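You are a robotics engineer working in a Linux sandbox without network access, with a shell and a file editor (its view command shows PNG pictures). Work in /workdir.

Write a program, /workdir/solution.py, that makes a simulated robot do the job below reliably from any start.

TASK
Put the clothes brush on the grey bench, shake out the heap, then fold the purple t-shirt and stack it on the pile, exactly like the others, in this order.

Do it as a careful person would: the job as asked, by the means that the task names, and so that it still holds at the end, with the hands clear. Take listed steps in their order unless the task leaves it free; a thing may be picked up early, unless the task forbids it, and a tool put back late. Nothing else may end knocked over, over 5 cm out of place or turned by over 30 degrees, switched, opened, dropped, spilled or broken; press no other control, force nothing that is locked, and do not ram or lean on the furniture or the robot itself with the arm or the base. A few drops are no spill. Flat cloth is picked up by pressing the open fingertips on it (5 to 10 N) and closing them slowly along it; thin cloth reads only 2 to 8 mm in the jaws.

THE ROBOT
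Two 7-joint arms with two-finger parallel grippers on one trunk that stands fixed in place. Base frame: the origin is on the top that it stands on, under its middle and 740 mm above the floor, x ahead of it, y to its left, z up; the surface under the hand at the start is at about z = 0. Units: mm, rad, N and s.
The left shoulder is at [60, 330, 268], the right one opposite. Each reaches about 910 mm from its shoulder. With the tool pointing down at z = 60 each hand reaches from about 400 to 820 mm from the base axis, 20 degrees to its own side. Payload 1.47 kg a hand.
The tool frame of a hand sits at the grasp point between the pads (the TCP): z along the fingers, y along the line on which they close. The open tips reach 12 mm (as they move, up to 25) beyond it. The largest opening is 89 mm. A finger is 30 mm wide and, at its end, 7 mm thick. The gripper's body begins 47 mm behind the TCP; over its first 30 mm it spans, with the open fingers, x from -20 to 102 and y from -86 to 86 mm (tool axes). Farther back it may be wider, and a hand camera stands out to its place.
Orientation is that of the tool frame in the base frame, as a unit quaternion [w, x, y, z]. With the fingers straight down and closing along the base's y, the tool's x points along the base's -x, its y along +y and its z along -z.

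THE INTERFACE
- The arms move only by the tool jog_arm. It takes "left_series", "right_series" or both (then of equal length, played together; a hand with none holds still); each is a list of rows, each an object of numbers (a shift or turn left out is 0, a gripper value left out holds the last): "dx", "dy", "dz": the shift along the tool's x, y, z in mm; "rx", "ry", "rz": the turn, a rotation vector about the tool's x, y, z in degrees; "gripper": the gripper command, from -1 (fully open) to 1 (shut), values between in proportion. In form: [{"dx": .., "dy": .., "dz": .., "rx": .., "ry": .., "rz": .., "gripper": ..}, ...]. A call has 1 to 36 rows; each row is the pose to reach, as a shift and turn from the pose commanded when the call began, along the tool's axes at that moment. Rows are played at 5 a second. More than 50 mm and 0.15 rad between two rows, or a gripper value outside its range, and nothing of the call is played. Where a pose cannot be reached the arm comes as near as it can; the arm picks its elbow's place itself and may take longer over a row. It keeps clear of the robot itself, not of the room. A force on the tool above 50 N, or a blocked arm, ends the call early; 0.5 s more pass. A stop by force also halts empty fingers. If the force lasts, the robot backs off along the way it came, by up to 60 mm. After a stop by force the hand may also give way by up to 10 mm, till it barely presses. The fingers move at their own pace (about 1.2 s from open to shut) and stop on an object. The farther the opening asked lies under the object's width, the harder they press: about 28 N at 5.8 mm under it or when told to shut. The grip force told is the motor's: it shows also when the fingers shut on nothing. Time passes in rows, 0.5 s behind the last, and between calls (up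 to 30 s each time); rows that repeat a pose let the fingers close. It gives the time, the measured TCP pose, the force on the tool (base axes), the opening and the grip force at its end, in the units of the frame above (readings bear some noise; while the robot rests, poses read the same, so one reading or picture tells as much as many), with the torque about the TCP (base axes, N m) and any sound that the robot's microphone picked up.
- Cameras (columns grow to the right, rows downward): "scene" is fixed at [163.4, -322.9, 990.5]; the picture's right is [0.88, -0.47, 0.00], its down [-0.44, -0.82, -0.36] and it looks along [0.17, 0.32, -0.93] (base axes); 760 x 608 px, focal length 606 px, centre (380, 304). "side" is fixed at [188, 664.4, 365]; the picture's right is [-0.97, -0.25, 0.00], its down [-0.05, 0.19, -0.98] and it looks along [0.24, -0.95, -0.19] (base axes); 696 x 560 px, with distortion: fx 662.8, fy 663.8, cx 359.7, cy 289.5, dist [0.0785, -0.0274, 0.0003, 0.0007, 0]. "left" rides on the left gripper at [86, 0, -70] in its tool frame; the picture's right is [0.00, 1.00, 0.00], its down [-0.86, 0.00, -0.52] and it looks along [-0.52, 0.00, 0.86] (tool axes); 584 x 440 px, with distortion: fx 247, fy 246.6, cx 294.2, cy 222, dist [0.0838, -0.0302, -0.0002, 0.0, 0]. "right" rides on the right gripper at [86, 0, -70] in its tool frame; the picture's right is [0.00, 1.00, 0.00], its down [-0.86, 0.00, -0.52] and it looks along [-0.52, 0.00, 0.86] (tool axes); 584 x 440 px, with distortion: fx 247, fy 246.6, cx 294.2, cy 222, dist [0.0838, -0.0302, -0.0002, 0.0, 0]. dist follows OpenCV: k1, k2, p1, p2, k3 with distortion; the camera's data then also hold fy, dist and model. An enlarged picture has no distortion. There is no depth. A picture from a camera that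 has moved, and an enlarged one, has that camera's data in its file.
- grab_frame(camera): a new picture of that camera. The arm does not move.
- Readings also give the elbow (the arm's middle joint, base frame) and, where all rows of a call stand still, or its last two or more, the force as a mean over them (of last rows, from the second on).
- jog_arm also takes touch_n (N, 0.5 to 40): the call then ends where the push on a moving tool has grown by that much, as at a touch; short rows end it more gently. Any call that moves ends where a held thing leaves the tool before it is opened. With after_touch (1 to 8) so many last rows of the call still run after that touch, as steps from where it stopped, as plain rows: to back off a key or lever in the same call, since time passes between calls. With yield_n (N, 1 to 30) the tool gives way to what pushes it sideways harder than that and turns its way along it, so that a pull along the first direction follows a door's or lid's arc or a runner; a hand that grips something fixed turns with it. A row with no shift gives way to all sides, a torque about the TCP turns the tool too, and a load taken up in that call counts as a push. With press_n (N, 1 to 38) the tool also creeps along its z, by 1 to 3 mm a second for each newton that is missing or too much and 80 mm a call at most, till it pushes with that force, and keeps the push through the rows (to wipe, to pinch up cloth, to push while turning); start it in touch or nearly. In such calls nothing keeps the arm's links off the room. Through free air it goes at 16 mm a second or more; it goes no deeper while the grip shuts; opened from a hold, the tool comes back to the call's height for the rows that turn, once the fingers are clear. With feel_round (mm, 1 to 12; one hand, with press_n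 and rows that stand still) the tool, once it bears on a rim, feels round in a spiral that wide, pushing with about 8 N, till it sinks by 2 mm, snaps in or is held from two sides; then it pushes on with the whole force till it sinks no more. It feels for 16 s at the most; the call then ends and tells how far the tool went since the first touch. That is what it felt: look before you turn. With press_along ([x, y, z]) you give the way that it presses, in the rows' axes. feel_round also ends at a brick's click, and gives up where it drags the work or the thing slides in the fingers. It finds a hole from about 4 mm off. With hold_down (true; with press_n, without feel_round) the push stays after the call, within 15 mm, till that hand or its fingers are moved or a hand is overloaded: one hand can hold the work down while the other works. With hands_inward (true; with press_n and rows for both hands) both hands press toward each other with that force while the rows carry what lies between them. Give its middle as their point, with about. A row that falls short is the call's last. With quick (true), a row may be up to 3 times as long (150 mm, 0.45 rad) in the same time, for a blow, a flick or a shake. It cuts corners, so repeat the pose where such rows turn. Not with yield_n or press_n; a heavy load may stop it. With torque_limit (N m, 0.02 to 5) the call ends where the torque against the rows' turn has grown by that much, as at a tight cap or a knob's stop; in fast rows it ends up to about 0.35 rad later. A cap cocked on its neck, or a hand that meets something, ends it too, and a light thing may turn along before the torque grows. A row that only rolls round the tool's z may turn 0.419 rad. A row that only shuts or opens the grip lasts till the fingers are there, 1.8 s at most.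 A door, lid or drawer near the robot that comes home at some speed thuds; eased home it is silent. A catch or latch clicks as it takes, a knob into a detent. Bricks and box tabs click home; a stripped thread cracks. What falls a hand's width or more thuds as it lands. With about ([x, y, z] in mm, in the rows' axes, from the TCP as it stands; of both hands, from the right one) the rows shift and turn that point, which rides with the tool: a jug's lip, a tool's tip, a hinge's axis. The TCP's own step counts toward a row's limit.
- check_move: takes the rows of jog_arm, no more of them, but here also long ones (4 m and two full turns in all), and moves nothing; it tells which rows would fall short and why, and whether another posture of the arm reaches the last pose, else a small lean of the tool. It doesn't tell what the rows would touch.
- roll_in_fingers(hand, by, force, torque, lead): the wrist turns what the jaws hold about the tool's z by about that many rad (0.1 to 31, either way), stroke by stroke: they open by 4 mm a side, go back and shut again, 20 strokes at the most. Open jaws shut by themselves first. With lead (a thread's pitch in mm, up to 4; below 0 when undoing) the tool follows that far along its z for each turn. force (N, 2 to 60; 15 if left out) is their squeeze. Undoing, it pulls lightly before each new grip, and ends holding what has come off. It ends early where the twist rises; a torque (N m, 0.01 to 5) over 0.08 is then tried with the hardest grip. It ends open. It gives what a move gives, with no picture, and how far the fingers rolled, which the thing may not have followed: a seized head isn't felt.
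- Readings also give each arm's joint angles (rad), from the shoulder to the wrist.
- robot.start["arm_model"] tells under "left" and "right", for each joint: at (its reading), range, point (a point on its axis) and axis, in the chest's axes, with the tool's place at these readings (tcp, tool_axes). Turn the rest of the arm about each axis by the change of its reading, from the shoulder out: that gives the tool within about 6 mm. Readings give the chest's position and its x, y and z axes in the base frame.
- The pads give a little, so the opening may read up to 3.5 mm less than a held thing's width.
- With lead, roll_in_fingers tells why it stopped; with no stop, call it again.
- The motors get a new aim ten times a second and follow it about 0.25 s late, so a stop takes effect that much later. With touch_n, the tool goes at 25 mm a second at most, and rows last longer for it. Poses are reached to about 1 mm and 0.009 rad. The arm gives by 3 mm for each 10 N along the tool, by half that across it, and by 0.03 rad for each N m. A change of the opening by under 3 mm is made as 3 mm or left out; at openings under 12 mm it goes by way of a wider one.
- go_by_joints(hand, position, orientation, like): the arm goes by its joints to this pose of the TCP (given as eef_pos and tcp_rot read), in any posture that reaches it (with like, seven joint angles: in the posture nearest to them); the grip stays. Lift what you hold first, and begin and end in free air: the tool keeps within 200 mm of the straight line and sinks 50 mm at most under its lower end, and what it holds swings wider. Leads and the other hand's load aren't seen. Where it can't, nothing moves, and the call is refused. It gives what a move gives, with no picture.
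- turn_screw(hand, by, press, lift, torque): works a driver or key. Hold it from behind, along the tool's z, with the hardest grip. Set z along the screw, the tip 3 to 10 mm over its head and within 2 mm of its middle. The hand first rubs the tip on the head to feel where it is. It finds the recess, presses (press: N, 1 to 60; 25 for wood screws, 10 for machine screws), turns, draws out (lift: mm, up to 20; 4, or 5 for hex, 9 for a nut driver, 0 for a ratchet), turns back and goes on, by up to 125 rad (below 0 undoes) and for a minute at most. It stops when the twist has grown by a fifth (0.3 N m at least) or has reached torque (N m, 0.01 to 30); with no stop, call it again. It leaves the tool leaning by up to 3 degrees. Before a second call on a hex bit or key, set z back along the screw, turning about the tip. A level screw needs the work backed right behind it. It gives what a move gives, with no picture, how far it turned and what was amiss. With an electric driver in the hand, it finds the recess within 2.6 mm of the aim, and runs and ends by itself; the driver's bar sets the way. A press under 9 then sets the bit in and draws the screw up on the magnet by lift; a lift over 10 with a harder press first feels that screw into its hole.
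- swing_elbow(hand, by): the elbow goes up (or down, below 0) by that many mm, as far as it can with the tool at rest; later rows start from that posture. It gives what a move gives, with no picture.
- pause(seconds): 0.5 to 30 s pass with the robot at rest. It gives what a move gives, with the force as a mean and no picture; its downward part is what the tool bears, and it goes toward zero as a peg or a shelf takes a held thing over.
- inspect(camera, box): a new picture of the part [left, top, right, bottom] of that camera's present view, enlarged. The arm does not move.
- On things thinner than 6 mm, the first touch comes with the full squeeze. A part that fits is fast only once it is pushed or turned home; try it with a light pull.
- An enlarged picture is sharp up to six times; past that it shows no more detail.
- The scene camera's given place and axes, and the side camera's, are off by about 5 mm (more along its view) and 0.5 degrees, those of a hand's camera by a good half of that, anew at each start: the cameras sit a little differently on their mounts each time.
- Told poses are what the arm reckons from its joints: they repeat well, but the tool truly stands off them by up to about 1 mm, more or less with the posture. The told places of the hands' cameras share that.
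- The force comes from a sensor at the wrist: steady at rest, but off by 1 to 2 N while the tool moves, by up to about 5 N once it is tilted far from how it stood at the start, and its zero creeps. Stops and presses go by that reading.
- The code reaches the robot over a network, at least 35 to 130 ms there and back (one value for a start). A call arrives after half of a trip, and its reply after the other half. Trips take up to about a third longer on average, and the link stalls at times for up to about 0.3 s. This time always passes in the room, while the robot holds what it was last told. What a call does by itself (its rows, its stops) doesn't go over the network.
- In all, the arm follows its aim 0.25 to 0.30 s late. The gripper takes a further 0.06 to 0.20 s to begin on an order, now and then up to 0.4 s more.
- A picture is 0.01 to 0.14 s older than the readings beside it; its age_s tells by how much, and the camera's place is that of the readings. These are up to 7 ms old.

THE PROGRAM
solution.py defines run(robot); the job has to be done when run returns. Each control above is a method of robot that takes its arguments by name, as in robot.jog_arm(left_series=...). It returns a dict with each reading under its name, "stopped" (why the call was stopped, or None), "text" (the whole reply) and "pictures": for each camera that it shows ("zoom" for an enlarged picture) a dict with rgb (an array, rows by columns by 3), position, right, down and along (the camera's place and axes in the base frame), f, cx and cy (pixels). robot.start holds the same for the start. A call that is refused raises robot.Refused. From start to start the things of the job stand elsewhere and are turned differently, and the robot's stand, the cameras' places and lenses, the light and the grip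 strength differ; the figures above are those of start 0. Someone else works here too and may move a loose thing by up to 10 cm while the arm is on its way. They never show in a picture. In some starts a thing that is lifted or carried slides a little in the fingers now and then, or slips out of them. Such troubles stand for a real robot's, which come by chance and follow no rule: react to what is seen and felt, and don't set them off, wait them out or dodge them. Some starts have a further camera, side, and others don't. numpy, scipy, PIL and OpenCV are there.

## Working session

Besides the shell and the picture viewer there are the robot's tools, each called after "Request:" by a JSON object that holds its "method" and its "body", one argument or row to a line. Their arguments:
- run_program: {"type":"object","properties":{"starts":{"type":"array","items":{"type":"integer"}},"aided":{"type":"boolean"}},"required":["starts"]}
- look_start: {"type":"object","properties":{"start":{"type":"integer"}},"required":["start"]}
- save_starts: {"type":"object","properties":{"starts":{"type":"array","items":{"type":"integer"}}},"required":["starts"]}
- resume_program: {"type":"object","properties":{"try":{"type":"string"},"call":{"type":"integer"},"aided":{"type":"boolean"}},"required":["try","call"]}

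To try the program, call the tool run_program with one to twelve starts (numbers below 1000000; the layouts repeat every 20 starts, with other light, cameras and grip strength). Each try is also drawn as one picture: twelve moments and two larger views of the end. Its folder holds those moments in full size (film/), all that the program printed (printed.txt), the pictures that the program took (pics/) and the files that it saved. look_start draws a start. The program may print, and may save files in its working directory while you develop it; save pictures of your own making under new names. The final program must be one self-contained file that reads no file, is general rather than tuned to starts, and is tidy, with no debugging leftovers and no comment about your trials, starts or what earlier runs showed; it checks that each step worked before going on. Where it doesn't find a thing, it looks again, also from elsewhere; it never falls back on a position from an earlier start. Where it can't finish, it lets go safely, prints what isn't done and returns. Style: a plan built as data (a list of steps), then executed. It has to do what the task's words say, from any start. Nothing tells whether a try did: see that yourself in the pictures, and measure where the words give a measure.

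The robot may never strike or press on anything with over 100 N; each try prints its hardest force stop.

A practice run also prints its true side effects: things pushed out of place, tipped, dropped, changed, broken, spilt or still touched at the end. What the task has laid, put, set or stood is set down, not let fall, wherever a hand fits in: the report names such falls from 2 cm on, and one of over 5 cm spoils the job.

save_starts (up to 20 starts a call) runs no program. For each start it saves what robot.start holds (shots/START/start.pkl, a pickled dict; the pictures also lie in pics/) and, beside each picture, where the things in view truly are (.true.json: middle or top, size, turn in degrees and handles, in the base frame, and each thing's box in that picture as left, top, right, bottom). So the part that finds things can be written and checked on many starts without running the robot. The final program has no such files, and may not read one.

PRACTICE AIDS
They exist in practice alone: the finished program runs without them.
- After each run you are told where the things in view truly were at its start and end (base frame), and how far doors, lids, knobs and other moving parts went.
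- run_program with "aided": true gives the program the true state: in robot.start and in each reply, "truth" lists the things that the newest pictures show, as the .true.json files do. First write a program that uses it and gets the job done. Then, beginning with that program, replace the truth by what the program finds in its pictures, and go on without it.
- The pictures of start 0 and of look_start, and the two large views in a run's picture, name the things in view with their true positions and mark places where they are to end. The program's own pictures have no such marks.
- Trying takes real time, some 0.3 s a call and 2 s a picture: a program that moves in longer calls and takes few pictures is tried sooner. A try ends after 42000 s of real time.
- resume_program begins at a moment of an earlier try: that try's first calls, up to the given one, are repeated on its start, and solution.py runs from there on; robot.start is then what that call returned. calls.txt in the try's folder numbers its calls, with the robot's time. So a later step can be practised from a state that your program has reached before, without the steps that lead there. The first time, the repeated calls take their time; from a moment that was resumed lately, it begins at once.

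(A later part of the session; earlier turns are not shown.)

```bash
cd /workdir; sed -n 1,420p dev/p4.py
```

```text
# ---------------------------------------------------------------- the job

BRUSH_SIZE, BRUSH_HEIGHT = (114.0, 42.0), 30.0
TRAY_SIZE, TRAY_HEIGHT = (310.0, 230.0), 50.0
PILE_SEEN, PILE_HEIGHT = (340.0, 276.0), 44.0       # the pile's top, short of the collar's points
PACKET = (362.0, 284.0)                             # the folded shirt
PINCH_OPENING, TWO_LAYERS = 60.0, 3.35              # the jaws before a pinch, and on front and back of the shirt
PLEAT = 20.0                    # a fold comes to lie so far beyond the fingertips that laid it
HANG_X = 235.0                  # the shirt hangs clear of the arms' feet here
COLLAR_Y = 260.0                # the right hand still reaches the collar here
HEM_BITE = 38.0                 # so much of the hem goes between the fingers
HEM_SHORT = 85.0                # the hem is folded to so far short of the collar's points
OVERHANG = 127.0                # the folded shirt is carried so far from the collar's points
HOVER = 154.0                   # fingertips at this height pass over the shirt on the pile
PRINT_TO_SHOULDERS, SHOULDER_SLOPE = 207.0, 20.0
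SKIM = ((-126, 62, 43), (-55, 76, 35), (-12, 94, 29))       # from the shoulders, from the middle line, over the pile


class Job:
    def __init__(self, robot):
        self.robot = robot
        self.arms = Arms(robot)
        self.room = self.pile = self.lane = self.hem_y = None
        self.brush_place = self.tray_place = self.tray_home = None
        self.hold = self.fit = self.corner = self.seen = self.strip = self.packet = None
        self.stacked = False
        self.face_up = False        # known from an earlier sight of the print, which a flap may hide

    # ------------------------------------------------------------ looking

    def picture(self, hand):
        """A picture by a hand's camera, with points along the links that may stand in its way."""
        reply = self.robot.grab_frame(camera=hand)
        links = []
        for arm in HANDS:
            position, turn = self.arms.tcp(arm)
            joints = [SHOULDER[arm] * [1, 1, 0], SHOULDER[arm], self.arms.now[arm + "_elbow"], position - turn.apply([0, 0, 247])]
            for start, end in itertools.pairwise(joints + [position] * (arm != hand)):
                links += list(np.linspace(start, end, 8))
        return {**reply["pictures"][hand], "links": links}

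    def look(self, places, z=340.0, heading=None):
        """Pictures from above a place for each hand named."""
        paths = {}
        for hand, place in places.items():
            facing = outward(hand, place) if heading is None else heading
            offset = place - 84 * direction(facing) - SHOULDER[hand][:2]
            place = SHOULDER[hand][:2] + np.clip(length(offset) + 34, 340, 700) * direction(bearing(offset))
            paths[hand] = [{"z": max(self.arms.pose(hand)[2], min(z, 200))},
                           {"place": place, "z": z, "heading": facing, "lean": 22, **UPRIGHT, "opening": WIDE_OPEN}]
        self.arms.move(paths)
        return [self.picture(hand) for hand in places]

    def rest(self, *hands):
        """Move hands up and aside, out of the other one's way."""
        places = {"left": np.array([270.0, 590.0]), "right": np.array([300.0, max(-560.0, self.room.right + 160)])}
        self.arms.move({hand: [{"z": max(self.arms.pose(hand)[2], 160)},
                               {"place": places[hand], "z": 310, "heading": outward(hand, places[hand]), **UPRIGHT, "opening": WIDE_OPEN}]
                        for hand in hands})

    def work_with(self, hand):
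        self.rest(*(other for other in HANDS if other != hand))
        return hand

    def find(self, what, hand, near, size, height, tolerance=28):
        """Find a thing by its colour and size, from above a place and else from around it. It may stand on the pile."""
        for shift in ((0, 0), (20, 20), (-70, 70), (70, -70), (0, 150)):
            pictures = self.look({hand: near + shift})
            for floor in (0.0,) if what == "pile" else (PILE_HEIGHT, 0.0):
                view = View(pictures, floor + height - 2, self.room)
                box = find_box(view, what, size, tolerance)
                if box and (what == "pile" or self.floor(box.middle) == floor):
                    return box
            near = patch_middle(view, what, near) if size[1] > 100 else near
        raise Trouble(f"the {what} is not in sight")

    def floor(self, place):
        return PILE_HEIGHT * (self.pile.distance(place) < 0)

    def see_shirt(self, z=5.0, heaped=False):
        """Look over the whole lane with both hands; again from elsewhere if a part was hidden."""
        middle, pictures = np.array([self.room.back - 220, self.hem_y + 335]), []
        for shift, apart in (([0, 0], 190), ([-130, 0], 260), ([-60, -260], 190)):
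            pictures += self.look({hand: middle + shift + [0, SIDE[hand] * apart] for hand in HANDS}, heading=0)
            if heaped and len(pictures) < 4:
                continue
            view = View(pictures, z, self.room, carve=heaped)
            if area(opened(view.mask("shirt"), 20)) > 15000 and Shirt(view).hidden < 60:
                break
        return Shirt(view)

    def find_pile(self, near):
        top = self.find("pile", self.work_with("right"), near, PILE_SEEN, PILE_HEIGHT)
        self.pile = Box(top.middle, PACKET, top.angle)

    def survey(self):
        for hand in sorted(HANDS, key=lambda hand: -SIDE[hand] * self.arms.pose(hand)[1]):
            pose = np.array([415, 20 + 350 * SIDE[hand], 375, 0, 24, 0, 0.0])
            self.arms.unwind(hand, pose[:3], orientation(hand, pose))
        pictures = [self.picture(hand) for hand in HANDS]
        self.room = self.arms.room = find_room(View(pictures, 0.0, None))
        view = View(pictures, 0.0, self.room)
        ends = {"pile": self.room.right + 350, "tray": self.room.left - 200}
        rough = {what: patch_middle(view, what, np.array([self.room.back - 350, y])) for what, y in ends.items()}
        self.find_pile(rough["pile"])
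        self.brush_place, self.tray_place = self.pile.at(0, 70), rough["tray"]
        self.lane = (self.pile.corners()[:, 1].max() + 10, self.room.left - 5)
        self.hem_y = max(self.lane[0] + 45, min(-130, self.room.left - 650))

    # ------------------------------------------------------------ the brush and the tray

    def grasp(self, hand, place, heading, z, opening, width):
        """Take a rigid thing from above."""
        self.arms.move({hand: [{"place": place, "z": max(z + 130, 220), "heading": heading, **UPRIGHT, "opening": opening},
                               {"z": z + 45, "speed": STEADY}]}, speed=STEADY)
        if self.arms.move({hand: [{"z": z}]}, speed=5, touch_n=6):
            z = self.arms.pose(hand)[2] + 6
        self.arms.move({hand: [{"z": z}, {"opening": 0}, {}, {}]}, speed=SLOW)
        if not width[0] < self.arms.gap(hand) < width[1]:
            self.arms.move({hand: [{"opening": opening}, {}, {"z": z + 120}]}, speed=STEADY)
            raise Trouble("the fingers did not close on the thing")
        self.arms.holding.add(hand)

    def set_down(self, hand, z, opening):
        """Lower what the hand holds till it stands, at about z, and let go."""
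        self.arms.move({hand: [{"z": min(z + 18, self.arms.pose(hand)[2])}, {}]}, speed=SLOW)
        self.arms.move({hand: [{"z": max(z - 20, 3)}]}, speed=3, touch_n=4.5)
        self.arms.move({hand: [{"opening": opening}, {}, {}, {"z": z + 110}]}, speed=SLOW)

    def find_brush(self):
        brush = self.find("brush", "right", self.brush_place, BRUSH_SIZE, BRUSH_HEIGHT, tolerance=24)
        self.brush_place = brush.middle
        return brush

    def free_place(self):
        """A clear place for the brush, right of the pile, and its heading there."""
        view = View(self.look({"right": np.array([self.room.back - 230, max(self.pile.middle[1] - 230, self.room.right + 140)])}), 0.0, self.room)
        bare = opened(view.mask("bench"), 6)
        clearance = depth_map(closed(bare, 10) & (MAP[..., 0] < self.room.back) & (self.pile.distance(MAP) > 20))
        options = []
        for x, y, axis in itertools.product(np.arange(250, self.room.back - 90, 15),
                                            np.arange(self.room.right + 60, self.pile.middle[1] - 120, 15), (0, 45, 90, 135)):
            place = np.array([x, y])
            room = value_at(clearance, place + np.outer([-45, 0, 45], direction(axis))).min()
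            options.append((min(room, 75) - self.pile.distance(place) / 10, room, place, heading_along("right", place, axis)))
        for _, room, place, heading in sorted(options, key=lambda option: -option[0]):
            if room > 40 and self.room.strain("right", place, heading) == 0:
                return place, heading
        raise Trouble("the bench has no free place for the brush")

    def put_brush_on_bench(self):
        place, heading = self.free_place()
        brush = self.find_brush()
        self.grasp("right", brush.middle, heading_along("right", brush.middle, brush.angle), self.floor(brush.middle) + 6, 80, (26, 50))
        try:
            self.arms.move({"right": [{"z": PILE_HEIGHT + 24}, {"place": place, "heading": heading}]}, speed=SLOW)
        finally:
            self.brush_place = self.arms.pose("right")[:2]
        self.set_down("right", 6, 66)
        brush = self.find_brush()
        if brush.middle[1] > self.pile.middle[1] or self.pile.distance(brush.corners()).min() < 20:
            raise Trouble("the brush does not lie clear of the pile")

    def parking_side(self):
        return 1 if self.room.left > 660 else -1

    def find_tray(self):
        hand = self.work_with("left" if self.tray_place[1] > -100 else "right")
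        tray = self.find("tray", hand, self.tray_place, TRAY_SIZE, TRAY_HEIGHT)
        return Box(tray.middle, TRAY_SIZE, wrap(tray.angle, 45 * self.parking_side(), 180))

    def tray_grip(self, tray, goal):
        """The strain, the hand, the wall and the turn for carrying the tray by the middle of a long wall."""
        options = []
        for hand, side, half_turn in itertools.product(HANDS, (1, -1), (0, 180)):
            wall = side * (TRAY_SIZE[1] / 2 - 4)
            strain = sum(self.room.strain(hand, box.at(0, wall), box.angle + half_turn, z=60) for box in (tray, goal))
            options.append((strain - SIDE[hand] * side + half_turn / 90, hand, wall, half_turn))
        return min(options)

    def carry_tray(self, tray, goal):
        """The way leads round the foot of the arm that carries, and high over the shirt."""
        _, hand, wall, half_turn = self.tray_grip(tray, goal)
        foot, path, high = SHOULDER[self.work_with(hand)][:2], [], 140 if self.stacked else 230
        ends = [(outward(hand, box.middle), length(box.middle - foot), box.angle, high if box.middle[0] > 280 else 120) for box in (tray, goal)]
        for around, radius, angle, z in np.linspace(*ends, 7):
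            middle = np.clip(foot + radius * direction(around), [-200, self.room.right + 210], [self.room.back - 210, 1000])
            path.append({"place": Box(middle, TRAY_SIZE, angle).at(0, wall), "z": z, "heading": angle + half_turn})
        path[0]["place"], path[-1]["place"] = tray.at(0, wall), goal.at(0, wall)
        self.grasp(hand, path[0]["place"], path[0]["heading"], self.floor(tray.middle) + 16, 45, (0.8, 8))
        try:
            self.arms.move({hand: [{"z": self.arms.pose(hand)[2] + 34, "speed": SLOW}, *path]}, speed=40)
        finally:
            pose = self.arms.pose(hand)
            self.tray_place = pose[:2] - turned([0, wall], pose[3] - half_turn)
        self.set_down(hand, self.floor(goal.middle) + 16, 45)

    def bring_tray(self, tray, goal, relay):
        """Move the tray till it stands at the goal; by way of a relay place if no hand reaches both."""
        for _ in range(4):
            if length(tray.middle - goal.middle) < 20 and abs(tray.angle - goal.angle) < 10:
                return
            stops = [stop for stop in (goal, relay) if self.tray_grip(tray, stop)[0] < math.inf]
            if not stops:
                break
            self.carry_tray(tray, stops[0])
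            tray = self.find_tray()
        raise Trouble("the tray does not get to its place")

    def park_tray(self):
        """The shirt needs the tray's place too, so the tray waits beside the foot of an arm."""
        tray, side = self.find_tray(), self.parking_side()
        self.tray_home = self.tray_home or tray
        wall = np.array([[TRAY_SIZE[1] / 2, 590 * side + along] for along in np.linspace(-155, 155, 12)])
        x = next((x for x in np.arange(30.0, -10.0, -5.0) if self.pile.distance(wall + [x, 0]).min() > 45), -10.0)
        self.bring_tray(tray, Box(np.array([x, 590.0 * side]), TRAY_SIZE, 90.0 * side), Box(self.pile.at(0, 10), TRAY_SIZE, self.pile.angle))

    def return_tray(self):
        relay = Box(np.array([self.room.back - 330, max(self.lane[0] + 170, 0)]), TRAY_SIZE, 0.0)
        self.bring_tray(self.find_tray(), self.tray_home, relay)

    # ------------------------------------------------------------ handling cloth

    def easiest(self, hand, place, axis, freedom=90):
        """The strain and heading of the best pinch at a place, with the jaws closing about across an axis."""
        options = []
        for off in sorted(range(-freedom, freedom + 1, 15), key=abs):
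            heading = heading_along(hand, place, axis + off)
            options.append((self.room.strain(hand, place, heading) + abs(off) / 3, heading))
        return min(options)

    def in_reach(self, hand, place, inward):
        """The strain and the spot of a pinch at a place, or as little farther into the cloth as the hand needs."""
        for deeper in (0, 20, 40):
            strain, heading = self.easiest(hand, place + deeper * direction(inward), inward)
            if strain < math.inf:
                break
        return strain + 2 * deeper, (place + deeper * direction(inward), heading)

    def descend(self, heights):
        """Lower the hands onto the cloth; near the pile's edge so slowly that a finger may meet it."""
        wary = any(abs(self.pile.distance(self.arms.pose(hand)[:2])) < 75 and z < PILE_HEIGHT for hand, z in heights.items())
        self.arms.move({hand: [{"z": max(z, (PILE_HEIGHT + 14) * wary)}] for hand, z in heights.items()}, speed=STEADY)
        if wary and self.arms.move({hand: [{"z": z}] for hand, z in heights.items()}, speed=5, touch_n=12):
            raise Trouble("a finger met the pile")

    def pinch(self, spots, top=5.0, opening=PINCH_OPENING):
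        """Press the open fingertips on the cloth and close them along it. spots: hand -> (place, heading)."""
        if any(self.room.strain(hand, *spot) == math.inf for hand, spot in spots.items()):
            raise Trouble("the place to pinch is out of reach")
        self.arms.move({hand: [{"place": place, "z": top + 130, "heading": heading, **UPRIGHT, "opening": opening}]
                        for hand, (place, heading) in spots.items()})
        self.descend(dict.fromkeys(spots, top + 4))
        self.arms.move({hand: [{}, {"opening": 0}, {}] for hand in spots}, speed=STEADY, press_n=6)
        self.check_caught(spots)

    def pinch_through(self, spots):
        """Pinch front and back together; a hand that got only one of them tries again, nearer to the other hand."""
        self.pinch(spots)
        middle, again = np.mean([place for place, _ in spots.values()], axis=0), {}
        for hand, (place, heading) in spots.items():
            nearer = place + 18 * direction(bearing(middle - place))
            if self.arms.gap(hand) < TWO_LAYERS and self.room.strain(hand, nearer, heading) < math.inf:
                again[hand] = nearer, heading
        if again:
            self.arms.move(dict.fromkeys(again, [{"z": 9, "opening": PINCH_OPENING}]), speed=STEADY)
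            self.pinch(again)

    def check_caught(self, hands):
        if not all(1.2 < self.arms.gap(hand) < 24 for hand in hands):
            raise Trouble("the fingers did not shut on the cloth")
        self.arms.holding |= set(hands)

    def scoop_path(self, hand, place, inward, opening, step, steepest):
        """The inner finger rests on the cloth at a place, while the outer one slides up to it, lower by a step."""
        gaps = np.array([*np.arange(opening, 15.0, -6.0), 8.0])
        beyond = np.interp(gaps, *FINGER_REACH) - TIP
        heading = wrap(inward - 90, 0, 180)
        for limit, tilt in itertools.product((steepest, steepest / 2), sorted(range(-30, 31, 2), key=abs)):
            slant = np.minimum(np.arcsin(step / (np.maximum(gaps, 18) + FINGER)), math.radians(limit))
            back = gaps / 2 * np.cos(slant) + beyond * np.sin(slant)
            z = (gaps / 2 + FINGER) * np.sin(slant) + beyond * np.cos(slant) + abs(tilt) / 4 + 3 * (gaps < 15)
            poses = np.column_stack([place - np.outer(back, direction(inward)), z, np.tile([heading, 0, tilt], (len(gaps), 1)),
                                     np.sign(wrap(inward - heading)) * np.degrees(slant), gaps * (gaps > 15)])
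            if np.min(self.room.margins(hand, poses)) >= 0:
                return [{name: pose[index] for name, index in Arms.POSE.items()} for pose in poses]
        raise Trouble("the place to scoop is out of reach")

    def scoop(self, spots, *how):
        """Take all the layers of the folded shirt; a plain pinch would get only the top ones."""
        paths = {hand: self.scoop_path(hand, place, *how) for hand, place in spots.items()}
        self.arms.move({hand: [{**path[0], "z": 135}] for hand, path in paths.items()})
        self.descend({hand: path[0]["z"] + 6 for hand, path in paths.items()})
        self.arms.move({hand: [{}] * 6 for hand in paths}, speed=STEADY, press_n=6)
        raised = {hand: min(self.arms.pose(hand)[2] - path[0]["z"], 3) for hand, path in paths.items()}
        for ease in (0, 3, 6):
            rest = {hand: [{**point, "z": point["z"] + raised[hand] + ease} for point in path[1:] if point["opening"] <= self.arms.gap(hand)]
                    for hand, path in paths.items()}
            if not self.arms.move({hand: [*path, {}, {}] for hand, path in rest.items()}, speed=STEADY, touch_n=22):
                break
        self.check_caught(spots)

    def hover(self, hand, place, axis, opening):
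        self.arms.move({hand: [{"place": place, "z": HOVER, "heading": heading_along(hand, place, axis), **UPRIGHT, "opening": opening}]})

    def stroke(self, hand, z, way):
        """Press lightly on the cloth under the hand, from z down, and draw its top layer along."""
        end = self.arms.pose(hand)[:2] + way
        self.arms.move({hand: [{"z": z}]}, speed=STEADY)
        self.arms.move({hand: [*[{}] * 4, {"place": end}, {}]}, speed=8, press_n=3)
        self.arms.move({hand: [{"z": HOVER}]}, speed=STEADY)

    def lay(self, start, end, slope_from, low, width=None):
        """Let what hangs from the bar come down at 45 degrees between two places, and let go of it."""
        run = length(end - start)
        slope = min(run, slope_from - low)
        width = width or self.arms.bar()[5]
        self.arms.carry([{"place": start, "z": slope_from},
                         {"place": start + (end - start) * slope / run, "z": slope_from - slope},
                         {"place": end, "z": low, "width": width, "speed": SLOW}, {},
                         {"opening": 36}, {}, {"z": low + 90}])

    def note_hold(self, middle, width, trail, slack=0.0):
        trail = np.array([trail, 0.0])
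        self.face_up = False
        self.hold = Hold(middle - slack * trail + np.outer([1, -1], [0, width / 2]), trail, slack)

    # ------------------------------------------------------------ shaking out

    def pinch_edge(self, toward=None):
        """Take the shirt by the most pointed bit of its edge, if possible in a direction. Returns whether it is a corner."""
        shirt = self.see_shirt(z=10, heaped=True)
        options = []
        for off in range(-180, 180, 15):
            tip, inward, bulk = shirt.tip(direction((toward or 0) + off))
            strain, heading = self.easiest("left", tip + 28 * direction(inward), inward)
            astray = 0 if toward is None else 3 * max(abs(off) - 15, 0)
            options.append((bulk / 100 + strain / 2 + astray + 40 * (abs(self.pile.distance(tip)) < 70), off, tip, inward, heading, bulk))
        _, _, tip, inward, heading, bulk = min(options)
        self.rest("right")
        try:
            self.pinch({"left": (tip + 28 * direction(inward), heading)}, top=self.floor(tip) + 10)
        except Trouble:
            self.arms.move({"left": [{"z": 150, "opening": PINCH_OPENING}]})
            self.pinch({"left": (tip + 70 * direction(inward), heading)}, top=self.floor(tip) + 15)
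            return False
        return bulk < 3600 and area(shirt.mask) > 110000

    def shake_and_trail(self, high, low, swerve):
        """Shake the shirt in the left hand, and lower it along the bench, so that its lowest end lies apart."""
        start = np.array([min(270.0, self.room.back - 410), max(self.lane[0] + 110, -150.0)])
        end = np.array([370.0, min(start[1] + high - low, self.room.left - 150)])
        half_way = np.array([start[0] + swerve * (start[1] > -50), (start[1] + end[1]) / 2])
        up, down = {"z": high}, {"z": high - 110}
        self.arms.move({"left": [{"place": start + [20, 60], "z": 500, "heading": outward("left", start)}, {"place": start, **up},
                                 down, down, up, up, down, down, up, up, up, {"z": high - 40, "speed": 55},
                                 {"place": half_way, "z": (high + low) / 2 - 30, "speed": 55},
                                 {"place": end, "z": low, "heading": outward("left", end), "speed": 55}]})
        return start, end

    def pinch_tail(self, start, end):
        """Take the end of the trailed shirt with the right hand, if it hung at full length."""
        view = View(self.look({"right": np.minimum(start + 0.3 * (end - start), [400, 130])}, z=280, heading=0), 6.0, self.room)
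        if area(opened(view.mask("shirt"), 20)) < 15000:
            return False
        tip, inward, _ = Shirt(view).tip(direction(bearing(start - end)))
        place = tip + 26 * direction(inward)
        strain, heading = self.easiest("right", place, inward)
        if length(place - end) < 0.6 * length(start - end) or strain == math.inf:
            return False
        self.pinch({"right": (place, heading)}, top=8)
        return True

    def take_off_pile(self):
        """A shirt that came to lie badly on the pile goes back onto the bench."""
        view = View(self.look({self.work_with("right"): self.pile.middle}, z=370), PILE_HEIGHT + 12, self.room)
        if area(view.mask("shirt") & (self.pile.distance(MAP) < 0)) > 15000:
            place = Shirt(view).inside(self.pile.at(90, 90), 35)
            self.pinch({"right": (place, self.easiest("right", place, self.pile.angle)[1])}, top=self.floor(place) + 15)
            lane = np.array([370, min(self.hem_y + 360, 300)])
            self.arms.move({"right": [{"z": 340}, {"place": lane, "z": 300, "heading": 45},
                                      {"z": 50}, {"opening": 60}, {}, {"z": 220}]}, speed=70)
        self.stacked = False

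    def shake_out(self):
        """The lowest point of a hanging shirt is a corner, so end with a corner in each hand."""
        if self.stacked:
            self.take_off_pile()
        corner, self.corner = self.corner, None
        if corner:
            self.pinch({self.work_with("left"): corner})
        by_corner = bool(corner) or self.pinch_edge()
        for _ in range(4):
            start, end = self.shake_and_trail(*((840, 300, 0) if by_corner else (740, 160, 140)))
            if by_corner and self.pinch_tail(start, end):
                self.stretch(540)
                return self.lay_away(470)
            self.arms.move({"left": [{"place": end + [110, 20], "z": 40}, {"opening": 60}, {}, {"z": 200}]}, speed=70)
            self.pinch_edge(bearing(start - end))
            by_corner = True
        raise Trouble("the shirt does not hang loose")

    def stretch(self, width, shakes=2):
        """Lift the shirt, draw the hands apart till it pulls, and shake it."""
        self.arms.carry([{"z": 100}, {"place": [HANG_X + 40, self.hem_y + 320], "z": 580, "angle": 90, "width": width}, {}], speed=80)
        if not self.arms.carry([{"width": 820}], speed=5, touch_n=3):
            raise Trouble("the shirt does not come taut")
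        width = self.arms.bar()[5] - 6
        up, down = {"z": 580}, {"z": 490}
        self.arms.carry([{"width": width - 10}, *[down, down, up, up] * shakes, {"width": width}], speed=FAST)

    def lay_away(self, depth):
        """Lay the stretched shirt down so that the hands end at the wall."""
        y, width = sum(self.lane) / 2, self.arms.bar()[5]
        start, end = np.array([HANG_X, y]), np.array([self.room.back - 68, y])
        slope_from = np.clip(depth - 15, end[0] - start[0], 520)
        self.lay(start, end, slope_from, 14, min(width, self.lane[1] - self.lane[0] - 50))
        self.note_hold(end, width, -1, slope_from - (end[0] - start[0]))
```

```bash
cd /workdir; sed -n 420,779p dev/p4.py
```

```text
        self.note_hold(end, width, -1, slope_from - (end[0] - start[0]))

    def lay_toward(self):
        """Lay the stretched shirt down so that the hands end near the robot; what hung on the far side ends on top."""
        y, width = self.hem_y + 320, self.arms.bar()[5]
        start, end = np.array([self.room.back - 75, y]), np.array([np.clip(self.room.back - 455, 180, 265), y])
        self.arms.carry([{"place": [min(start[0], 420), y], "z": 565}, {"place": start + [27, 0], "z": 555}, {}])
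        self.lay(start, end, length(end - start) - 10, 14)
        self.note_hold(end - [PLEAT, 0], width, 1)

    # ------------------------------------------------------------ spreading

    def see_fit(self):
        self.fit = Fit.best(self.see_shirt(), self.hold)
        self.face_up |= self.fit.face_up()

    def best_pair(self):
        """Of the landmarks in sight, the two that bring the shirt nearest to lying spread with its hem to the right."""
        ranks = {("shoulder", True): 0, ("sleeve", False): 2, ("shoulder", False): 2.5, ("sleeve", True): 3}
        spots, options = self.fit.spots(), []
        pinches = {key: self.in_reach("right" if key[0] == "hem" else "left", *spots[key][:2]) for key in spots}
        upper = [key for key in spots if key[0] != "hem" and pinches[key][0] < math.inf]
        for left, right in itertools.product(upper, spots.keys() & {("hem", 1), ("hem", -1)}):
            span = spots[left][0] - spots[right][0]
            crossed = span[1] < -40 or (span[0] > 0 and span @ direction(outward("left", spots[left][0]) + 90) < 50)
            if length(span) > 230 and not crossed and pinches[right][0] < math.inf:
                ends = np.array([np.multiply(LANDMARKS[name][0], [1, side]) for name, side in (left, right)])
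                cost = ranks[left[0], left[1] == right[1]] + 2.5 * (length(ends - self.fit.held).max() < 110)
                cost += sum(spots[key][2] + pinches[key][0] / 80 for key in (left, right))
                options.append((cost, ends, {"left": pinches[left][1], "right": pinches[right][1]}))
        if options:
            return min(options, key=lambda option: option[0])[1:]
        if upper:
            key = min(upper, key=lambda key: 1.5 * (key[0] != "sleeve") + spots[key][2] + pinches[key][0] / 80)
            self.corner = pinches[key][1]
        raise Trouble("no corners of the shirt can be made out that would bring its hem to the right")

    def spread(self):
        """Take better and better pairs of corners, till the shirt lies flat along the bench."""
        for _ in range(5):
            self.see_fit()
            if self.fit.fold_ends() is not None:
                return
            ends, spots = self.best_pair()
            self.pinch_through(spots)
            self.stretch(length(ends[1] - ends[0]) - 90)
            if ends[0, 1] * ends[1, 1] > 0:
                self.lay_toward()
            else:
                self.lay_away(np.abs((PATTERN - ends[0]) @ direction(bearing(ends[1] - ends[0]) + 90)).max())
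        raise Trouble("the shirt does not come to lie flat")

    # ------------------------------------------------------------ folding

    def pinch_line(self, ends):
        """Pinch a line along the bench: its shoulder end with the left hand, its hem end with the right."""
        axis = bearing(ends[1] - ends[0])
        self.pinch_through({hand: (end, self.easiest(hand, end, axis, 45)[1]) for hand, end in zip(HANDS, ends)})

    def fold_first_side(self):
        """Lifted by its far fold line and laid toward the robot, the shirt turns over, with that side folded onto it."""
        for _ in range(4):
            ends, turns_over = self.fit.fold_ends(), self.hold.trail[0] > 0
            if ends is None:
                raise Trouble("the shirt does not lie spread")
            face_up = self.face_up != turns_over
            self.pinch_line(ends)
            self.stretch(self.arms.bar()[5] - 10, shakes=0)
            self.lay_toward()
            self.face_up = face_up
            self.see_fit()
            if turns_over and not self.face_up and self.second_fold() is not None:
                return
        raise Trouble("the first side does not fold")

    def second_fold(self):
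        """Where to pinch the sleeve and the hem, and where to bring them; None unless the first fold is straight and in its place."""
        ends = self.fit.fold_ends()
        if ends is None:
            return None
        line, bend = self.fit.shirt.near_fold(ends[1, 1], ends[0, 1])
        halves = ends[:, 0] - FOLD_ENDS[:, 1] - np.polyval(line, ends[:, 1])
        if bend > 20 or (np.abs(halves - PACKET[1] / 2 - 2) > [23, 40]).any():
            return None
        spots = {hand: self.side_grip(hand, anchor) for hand, anchor in zip(HANDS, FOLD_ENDS)}
        if not all(spots.values()):
            return None
        grips, across = np.array([place for place, _ in spots.values()]), direction(-math.degrees(math.atan(line[0])))
        beyond = (grips[:, 0] - np.polyval(line, grips[:, 1])) * across[0] - np.clip(2 * halves[0], PACKET[1] - 5, PACKET[1] + 6)
        return spots, beyond, across

    def side_grip(self, hand, anchor):
        """The place and heading of the best grip on the free side that lies well on the cloth; or None."""
        side, options = [1, self.fit.free_side()], [(math.inf, None)]
        part = self.fit.locate(anchor * side, spread=170, share=0)
        for place, cost in zip(part.place(SIDE_GRIPS[hand][:, :2] * side), SIDE_GRIPS[hand][:, 2]):
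            if (depth := value_at(self.fit.shirt.depth, place)) > 18:
                strain, heading = self.easiest(hand, place, 90)
                options.append((strain + cost + 2 * max(27 - depth, 0), (place, heading)))
        return min(options, key=lambda option: option[0])[1]

    def fold_second_side(self):
        """The sleeve flops back over the fingers that carry it, so they brush it inward as they leave."""
        spots, beyond, across = self.second_fold()
        self.pinch_through(spots)
        paths = {}
        for (hand, (grip, _)), radius, brush in zip(spots.items(), beyond, (120, 20)):
            way, start = 2 * radius - PLEAT - 8, self.arms.pose(hand)[:2]
            start += ((grip - start) @ across) * across
            paths[hand] = [{"place": start - share * way * across, "z": 16 + rise * (0.6 * radius - 5)}
                           for share, rise in ((0.03, 0.2), (0.25, 0.8), (0.55, 1.0), (0.85, 0.6), (1.0, 0.05))]
            paths[hand] += [{}, {"opening": 40}, {"z": 26}, {"place": np.maximum(start - (way + brush) * across, [225, -1000])}, {"z": 130}]
        self.arms.move(paths, speed=35)

    def tidy_strip(self):
        """Where the cuff has flopped out over the second fold, it is stroked back."""
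        for strokes_left in (3, 2, 1, 0):
            self.seen = self.see_shirt(z=8)
            place, excess = self.seen.bulge(PACKET[1] + 2)
            if not strokes_left or not 12 < excess < 90:
                break
            self.hover(self.work_with("left"), place - [38, 0], 0, 50)
            self.stroke("left", 11, [-excess - 28, 0])
        self.strip = self.seen.folded(90)
        self.check_shape(self.strip, (675, PACKET[1]), (40, 24), 18)

    def check_shape(self, box, size, tolerance, stray):
        if (np.abs(np.subtract(box.size, size)) > tolerance).any():
            raise Trouble(f"the folded shirt measures {box.size[0]:.0f} by {box.size[1]:.0f} mm")
        if np.abs(box.local(self.seen.edge)[:, 1]).max() > box.size[1] / 2 + stray:
            raise Trouble("a part of the shirt sticks out")

    def within_sides(self, box, along, inset):
        """For each hand how far across the folded shirt it grips; the left one takes the far side."""
        edge = box.local(self.seen.edge)
        beside = edge[np.abs(edge[:, 0] - along) < 55, 1]
        return {hand: np.median(beside[SIDE[hand] * beside < 0]) + SIDE[hand] * inset for hand in HANDS}

    def take_hem(self):
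        self.find_pile(self.pile.middle)
        strip, edge = self.strip, self.strip.local(self.seen.edge)
        hem = edge[edge[:, 0] < 40 - strip.size[0] / 2]
        for hand, across in self.within_sides(strip, 85 - strip.size[0] / 2, 30).items():
            place = strip.at(hem[np.argsort(np.abs(hem[:, 1] - across))[:3], 0].min() + HEM_BITE, across)
            self.scoop({hand: place}, strip.angle, HEM_BITE + 20, 7, 9)
            if self.arms.gap(hand) < 3:
                self.arms.move({hand: [{"z": 16, "opening": 34}, {}]}, speed=SLOW)
                self.scoop({hand: place}, strip.angle, HEM_BITE + 32, 7, 9)
            self.arms.move({hand: [{"z": 22, "tilt": 0, "slant": -12}]}, speed=SLOW)

    def see_collar(self, angle):
        """The middle of the strip at its collar's points, seen by the hands that hold up its hem; or None."""
        shirt = Shirt(View([self.picture("left")], 6.0, self.room, fingers_open=False))
        hands = self.arms.bar()[:2]
        edge, normals = turned(shirt.edge - hands, -angle), turned(shirt.normals, -angle)
        front = edge[(normals[:, 0] > 0.5) & (edge[:, 0] > 60) & (np.abs(edge[:, 1]) < 160)]
        if len(front) < 15:
            return None
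        tip = np.sort(front[:, 0])[-2]
        sides = [edge[(side * normals[:, 1] > 0.85) & (side * edge[:, 1] > 80) & (np.abs(edge[:, 0] - tip + 85) < 35), 1] for side in (1, -1)]
        if min(map(len, sides)) < 3 or abs(np.median(sides[0]) - np.median(sides[1]) - self.strip.size[1]) > 40:
            return None
        return hands + turned([tip, np.mean([np.median(side) for side in sides])], angle)

    def fold_hem_over(self):
        """The strip is drawn along till both hands will reach its collar; then its hem goes over in a low arc."""
        strip, z = self.strip, 145.0
        start, collar = self.arms.bar()[:2], strip.at(strip.size[0] / 2)
        pull = max(collar[1] - COLLAR_Y, 50)
        turn = np.array([max(start[0], 325 + 0.1 * pull + 0.7 * (150 - self.room.leeway("right"))), start[1] + 50 - pull])
        rise = (3 * start + turn) / 4
        extra = PILE_HEIGHT * (self.pile.distance(rise) < 40)
        angle = bearing(collar - turn)
        collar, along = collar - pull * direction(angle), direction(angle)
        self.arms.carry([{"z": 45 + extra, "speed": SLOW}, {"place": rise, "z": 90 + extra, "slant": -22},
                         {"place": turn, "z": z, "angle": angle - 90}])
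        for before in (245, 205):
            self.arms.carry([{"place": collar - before * along, "slant": 0}, {}])
            if (seen := self.see_collar(angle)) is not None:
                break
        else:
            raise Trouble("the collar is not in sight")
        end = seen - (HEM_SHORT + HEM_BITE - 3) * along
        self.arms.carry([{"place": end - 80 * along, "z": z - 35}, {"place": end - 30 * along, "z": 62, "speed": SLOW},
                         {"place": end, "z": 28, "speed": SLOW}, {}, {"opening": 30}, {},
                         {"place": end + 30 * along, "z": 46, "speed": SLOW}, {"z": 130}])
        self.packet = Box(seen - PACKET[0] / 2 * along, PACKET, angle)

    def check_packet(self):
        self.see_packet("left", self.packet.at(70))
        self.packet = self.seen.folded(self.packet.angle)
        self.check_shape(self.packet, (PACKET[0] + 10, PACKET[1]), (25, 24), 15)

    def see_packet(self, hand, above):
        heights = 12 + PILE_HEIGHT * np.clip(1.2 - self.pile.distance(MAP) / 80, 0, 1)
        self.seen = Shirt(View(self.look({self.work_with(hand): above}, z=370), heights, self.room))

    def take_packet(self):
        """Each hand takes a pleat of a side that includes the edge of the hem."""
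        self.find_pile(self.pile.middle)
        packet = self.packet
        along = packet.size[0] / 2 - OVERHANG
        spots = {hand: packet.at(along, across) for hand, across in self.within_sides(packet, along - 20, 18).items()}
        self.scoop(spots, packet.angle + 180, 86, 9, 22)

    def touch_down(self, width, z):
        """Where along the pile the laying starts: at its near end, as far as the right shoulder allows."""
        for along in np.arange(-200, -130, 2.0):
            tips = np.array([self.pile.at(along, side * width / 2) for side in (1, -1)])
            margin = self.room.lean("left", [*tips[0], z, self.pile.angle + 90, 0, 0, 40])[1][0]
            if length(tips - SHOULDER["right"][:2]).min() > 118 and tips[:, 0].min() > 110 and margin >= 0:
                break
        return along

    def stack(self):
        """Hung by its open end and laid down away from the robot, the packet turns face up."""
        packet, pile = self.packet, self.pile
        bar, back = self.arms.bar(), -direction(packet.angle)
        hang = packet.size[0] - OVERHANG
        lifted = bar[:2] + 0.8 * hang * back + [0.9 * (150 - self.room.leeway("right")), 0]
        top, low, turn = PILE_HEIGHT + hang + 10, PILE_HEIGHT + 28, pile.angle + 180 - packet.angle
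        start, end = self.touch_down(bar[5], top - 10), hang - PACKET[0] / 2 - 10
        turning_place = np.array([min(300, self.room.back - 380), lifted[1]])
        self.stacked = True
        self.arms.carry([{"z": 30, "slant": -12, "speed": SLOW}, {"place": bar[:2] + 50 * back, "z": 100, "slant": 0, "speed": SLOW},
                         {"place": lifted, "z": hang + 40},
                         {"place": (lifted + turning_place) / 2, "z": top + 30, "angle": bar[4] + turn / 2, "slant": 28},
                         {"place": turning_place, "z": PILE_HEIGHT + 335, "angle": bar[4] + turn, "slant": 40},
                         {"place": np.maximum(pile.at(start), [260, -1000])}, {"place": pile.at(start), "speed": SLOW}, {}, {}])
        self.arms.carry([{"z": top + 10, "speed": SLOW}, {"place": pile.at(start + 6), "z": top - 10, "speed": SLOW},
                         {"place": pile.at(start + 95), "z": top - 90, "slant": 25, "speed": 35},
                         {"place": pile.at(end - 35), "z": low + 27, "slant": 5, "speed": 35},
                         {"place": pile.at(end), "z": low, "speed": SLOW}, {},
                         {"place": pile.at(end + 20), "z": low + 8, "slant": -10, "opening": 56}, {},
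                         {"place": pile.at(end + 75), "z": low + 6, "speed": SLOW}, {"z": low + 100, "slant": 0}])

    def see_shoulders(self):
        """In the pile's axes: the point between the shoulders if they lay flat, as the print tells, and how far each one reaches."""
        self.see_packet("right", self.pile.middle)
        along, across = self.pile.local(self.seen.edge).T
        printed = self.pile.local(self.seen.print)[:, 0]
        in_place = np.abs(printed + 50) < 75
        if area(in_place) < 1500:
            raise Trouble("the shirt does not lie face up on the pile")
        flat = np.array([np.median(printed[in_place]) + PRINT_TO_SHOULDERS, np.percentile(across[along > -20], [3, 97]).mean()])
        return flat, {side: np.mean([along[np.abs(across - flat[1] - side * out) < 10].max(initial=0) for out in (45, 65, 85, 105)])
                      for side in (1, -1)}

    def skim(self, flat, side):
        """Pass the fingertips just over a shoulder. That unrolls it, and leaves flat cloth alone."""
        first, *rest = ({"place": self.pile.at(*flat + [along, side * out]), "z": PILE_HEIGHT + height} for along, out, height in SKIM)
        self.hover("right", first["place"], self.pile.angle + SHOULDER_SLOPE * side, 56)
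        self.arms.move({"right": [first, {}, *({**point, "speed": 14} for point in rest), {"z": HOVER}]}, speed=STEADY)

    def unroll(self):
        """The collar end rolls back as the shirt is laid."""
        for _ in range(4):
            flat, reach = self.see_shoulders()
            side = min(reach, key=reach.get)
            if reach[side] > flat[0] - 27:
                return
            self.skim(flat, side)

    def smooth(self):
        """Draw the shoulders in turn, till they are even and the shirt is as long as those on the pile."""
        for tolerance in (7, 7, 9, 9, 12, 15, 20):
            flat, reach = self.see_shoulders()
            near = np.percentile(self.pile.local(self.seen.edge)[:, 0], 3)
            goal = np.clip(max(reach.values()), 176 + np.clip(near + 180, -20, 14) / 2, 190)
            side = min(reach, key=reach.get)
            if reach[side] > goal - tolerance:
                return
            self.hover("right", self.pile.at(reach[side] - 30, flat[1] + 92 * side), self.pile.angle + SHOULDER_SLOPE * side, 40)
            self.stroke("right", PILE_HEIGHT + 15, min(goal - reach[side] + 10, 55) * direction(self.pile.angle + 14 * side))
        raise Trouble("the shoulders do not come to lie even")

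    def check_pile(self):
        shirt = self.seen.folded(self.pile.angle)
        self.check_shape(shirt, PACKET, (28, 25), 15)
        if np.abs(self.pile.local(shirt.corners()) - self.pile.local(self.pile.corners())).max() > 29:
            raise Trouble("the shirt does not lie square on the pile")
        if area(self.seen.print) < 450:
            raise Trouble("the shirt does not lie face up")

    # ------------------------------------------------------------ ending

    def let_go(self):
        """Put down whatever is held, open the hands above it, and part them one at a time."""
        hands = [hand for hand in HANDS if self.arms.opening[hand] < 25]
        self.arms.holding.clear()
        if any(self.arms.gap(hand) > 0.8 for hand in hands):
            stages = [([{"z": min(130, *(self.arms.pose(hand)[2] for hand in hands))}], {"speed": STEADY}),
                      ([{"z": 20}], {"speed": 5, "touch_n": 4}), ([{"opening": 60}, {}, {"z": 220}], {"speed": STEADY})]
            for path, options in stages:
                with contextlib.suppress(Trouble, self.robot.Refused):
                    self.arms.move(dict.fromkeys(hands, path), **options)
        for hand in ("left", "right", "left"):
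            with contextlib.suppress(Trouble, self.robot.Refused):
                self.rest(hand)

    def clear_hands(self):
        self.rest(*HANDS)


@dataclass
class Step:
    name: str
    action: callable
    tries: int = 6
    back_to: tuple = ()         # where to go on after its failures, in turn; by default the step is repeated


SHAKE, SPREAD, STRIP = "shake out the heap", "spread the shirt", "tidy the folded sides"
PACK, UNROLL, TRAY = "check the folded shirt", "unroll the collar", "put the tray back"
PLAN = [
    Step("look over the bench", Job.survey, tries=3),
    Step("put the brush on the bench", Job.put_brush_on_bench),
    Step("make room", Job.park_tray, tries=4),
    Step(SHAKE, Job.shake_out),
    Step(SPREAD, Job.spread, tries=10, back_to=(SHAKE,)),
    Step("fold the first side", Job.fold_first_side, back_to=(SPREAD, SPREAD, SHAKE)),
    Step("fold the second side", Job.fold_second_side, back_to=(SPREAD, SHAKE)),
    Step(STRIP, Job.tidy_strip, back_to=(SHAKE,)),
    Step("take the hem", Job.take_hem, back_to=(STRIP, STRIP, SHAKE)),
    Step("fold the hem over", Job.fold_hem_over, back_to=(SHAKE,)),
    Step(PACK, Job.check_packet, back_to=(SHAKE,)),
    Step("take the folded shirt", Job.take_packet, back_to=(PACK, PACK, SHAKE)),
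    Step("stack it on the pile", Job.stack, back_to=(SHAKE,)),
    Step(UNROLL, Job.unroll, back_to=(UNROLL, SHAKE)),
    Step("smooth the shoulders", Job.smooth, back_to=(UNROLL, SHAKE)),
    Step("check the pile", Job.check_pile, back_to=(SHAKE,)),
    Step(TRAY, Job.return_tray, tries=3),
    Step("clear the hands", Job.clear_hands, tries=2),
]
PATIENCE = 1400.0               # seconds, after which the shirt is not shaken out anew


def run(robot):
    job = Job(robot)
    names = [step.name for step in PLAN]
    failures = dict.fromkeys(names, 0)
    index = 0
    while index < len(PLAN):
        step = PLAN[index]
        try:
            step.action(job)
            print(f"done: {step.name}")
            index += 1
        except (Trouble, robot.Refused, ValueError) as trouble:
            print(f"could not {step.name}: {trouble}")
            if job.room:
                job.let_go()
            again = step.back_to[failures[step.name] % len(step.back_to)] if step.back_to else step.name
            failures[step.name] += 1
            if failures[step.name] < step.tries and (again != SHAKE or job.arms.now["clock"] < PATIENCE):
                index = names.index(again)
            else:
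                closing = max(names.index(TRAY), index + 1) if job.tray_home else len(PLAN)
                print("not done: " + ", ".join(names[index:closing]))
                index = closing
```

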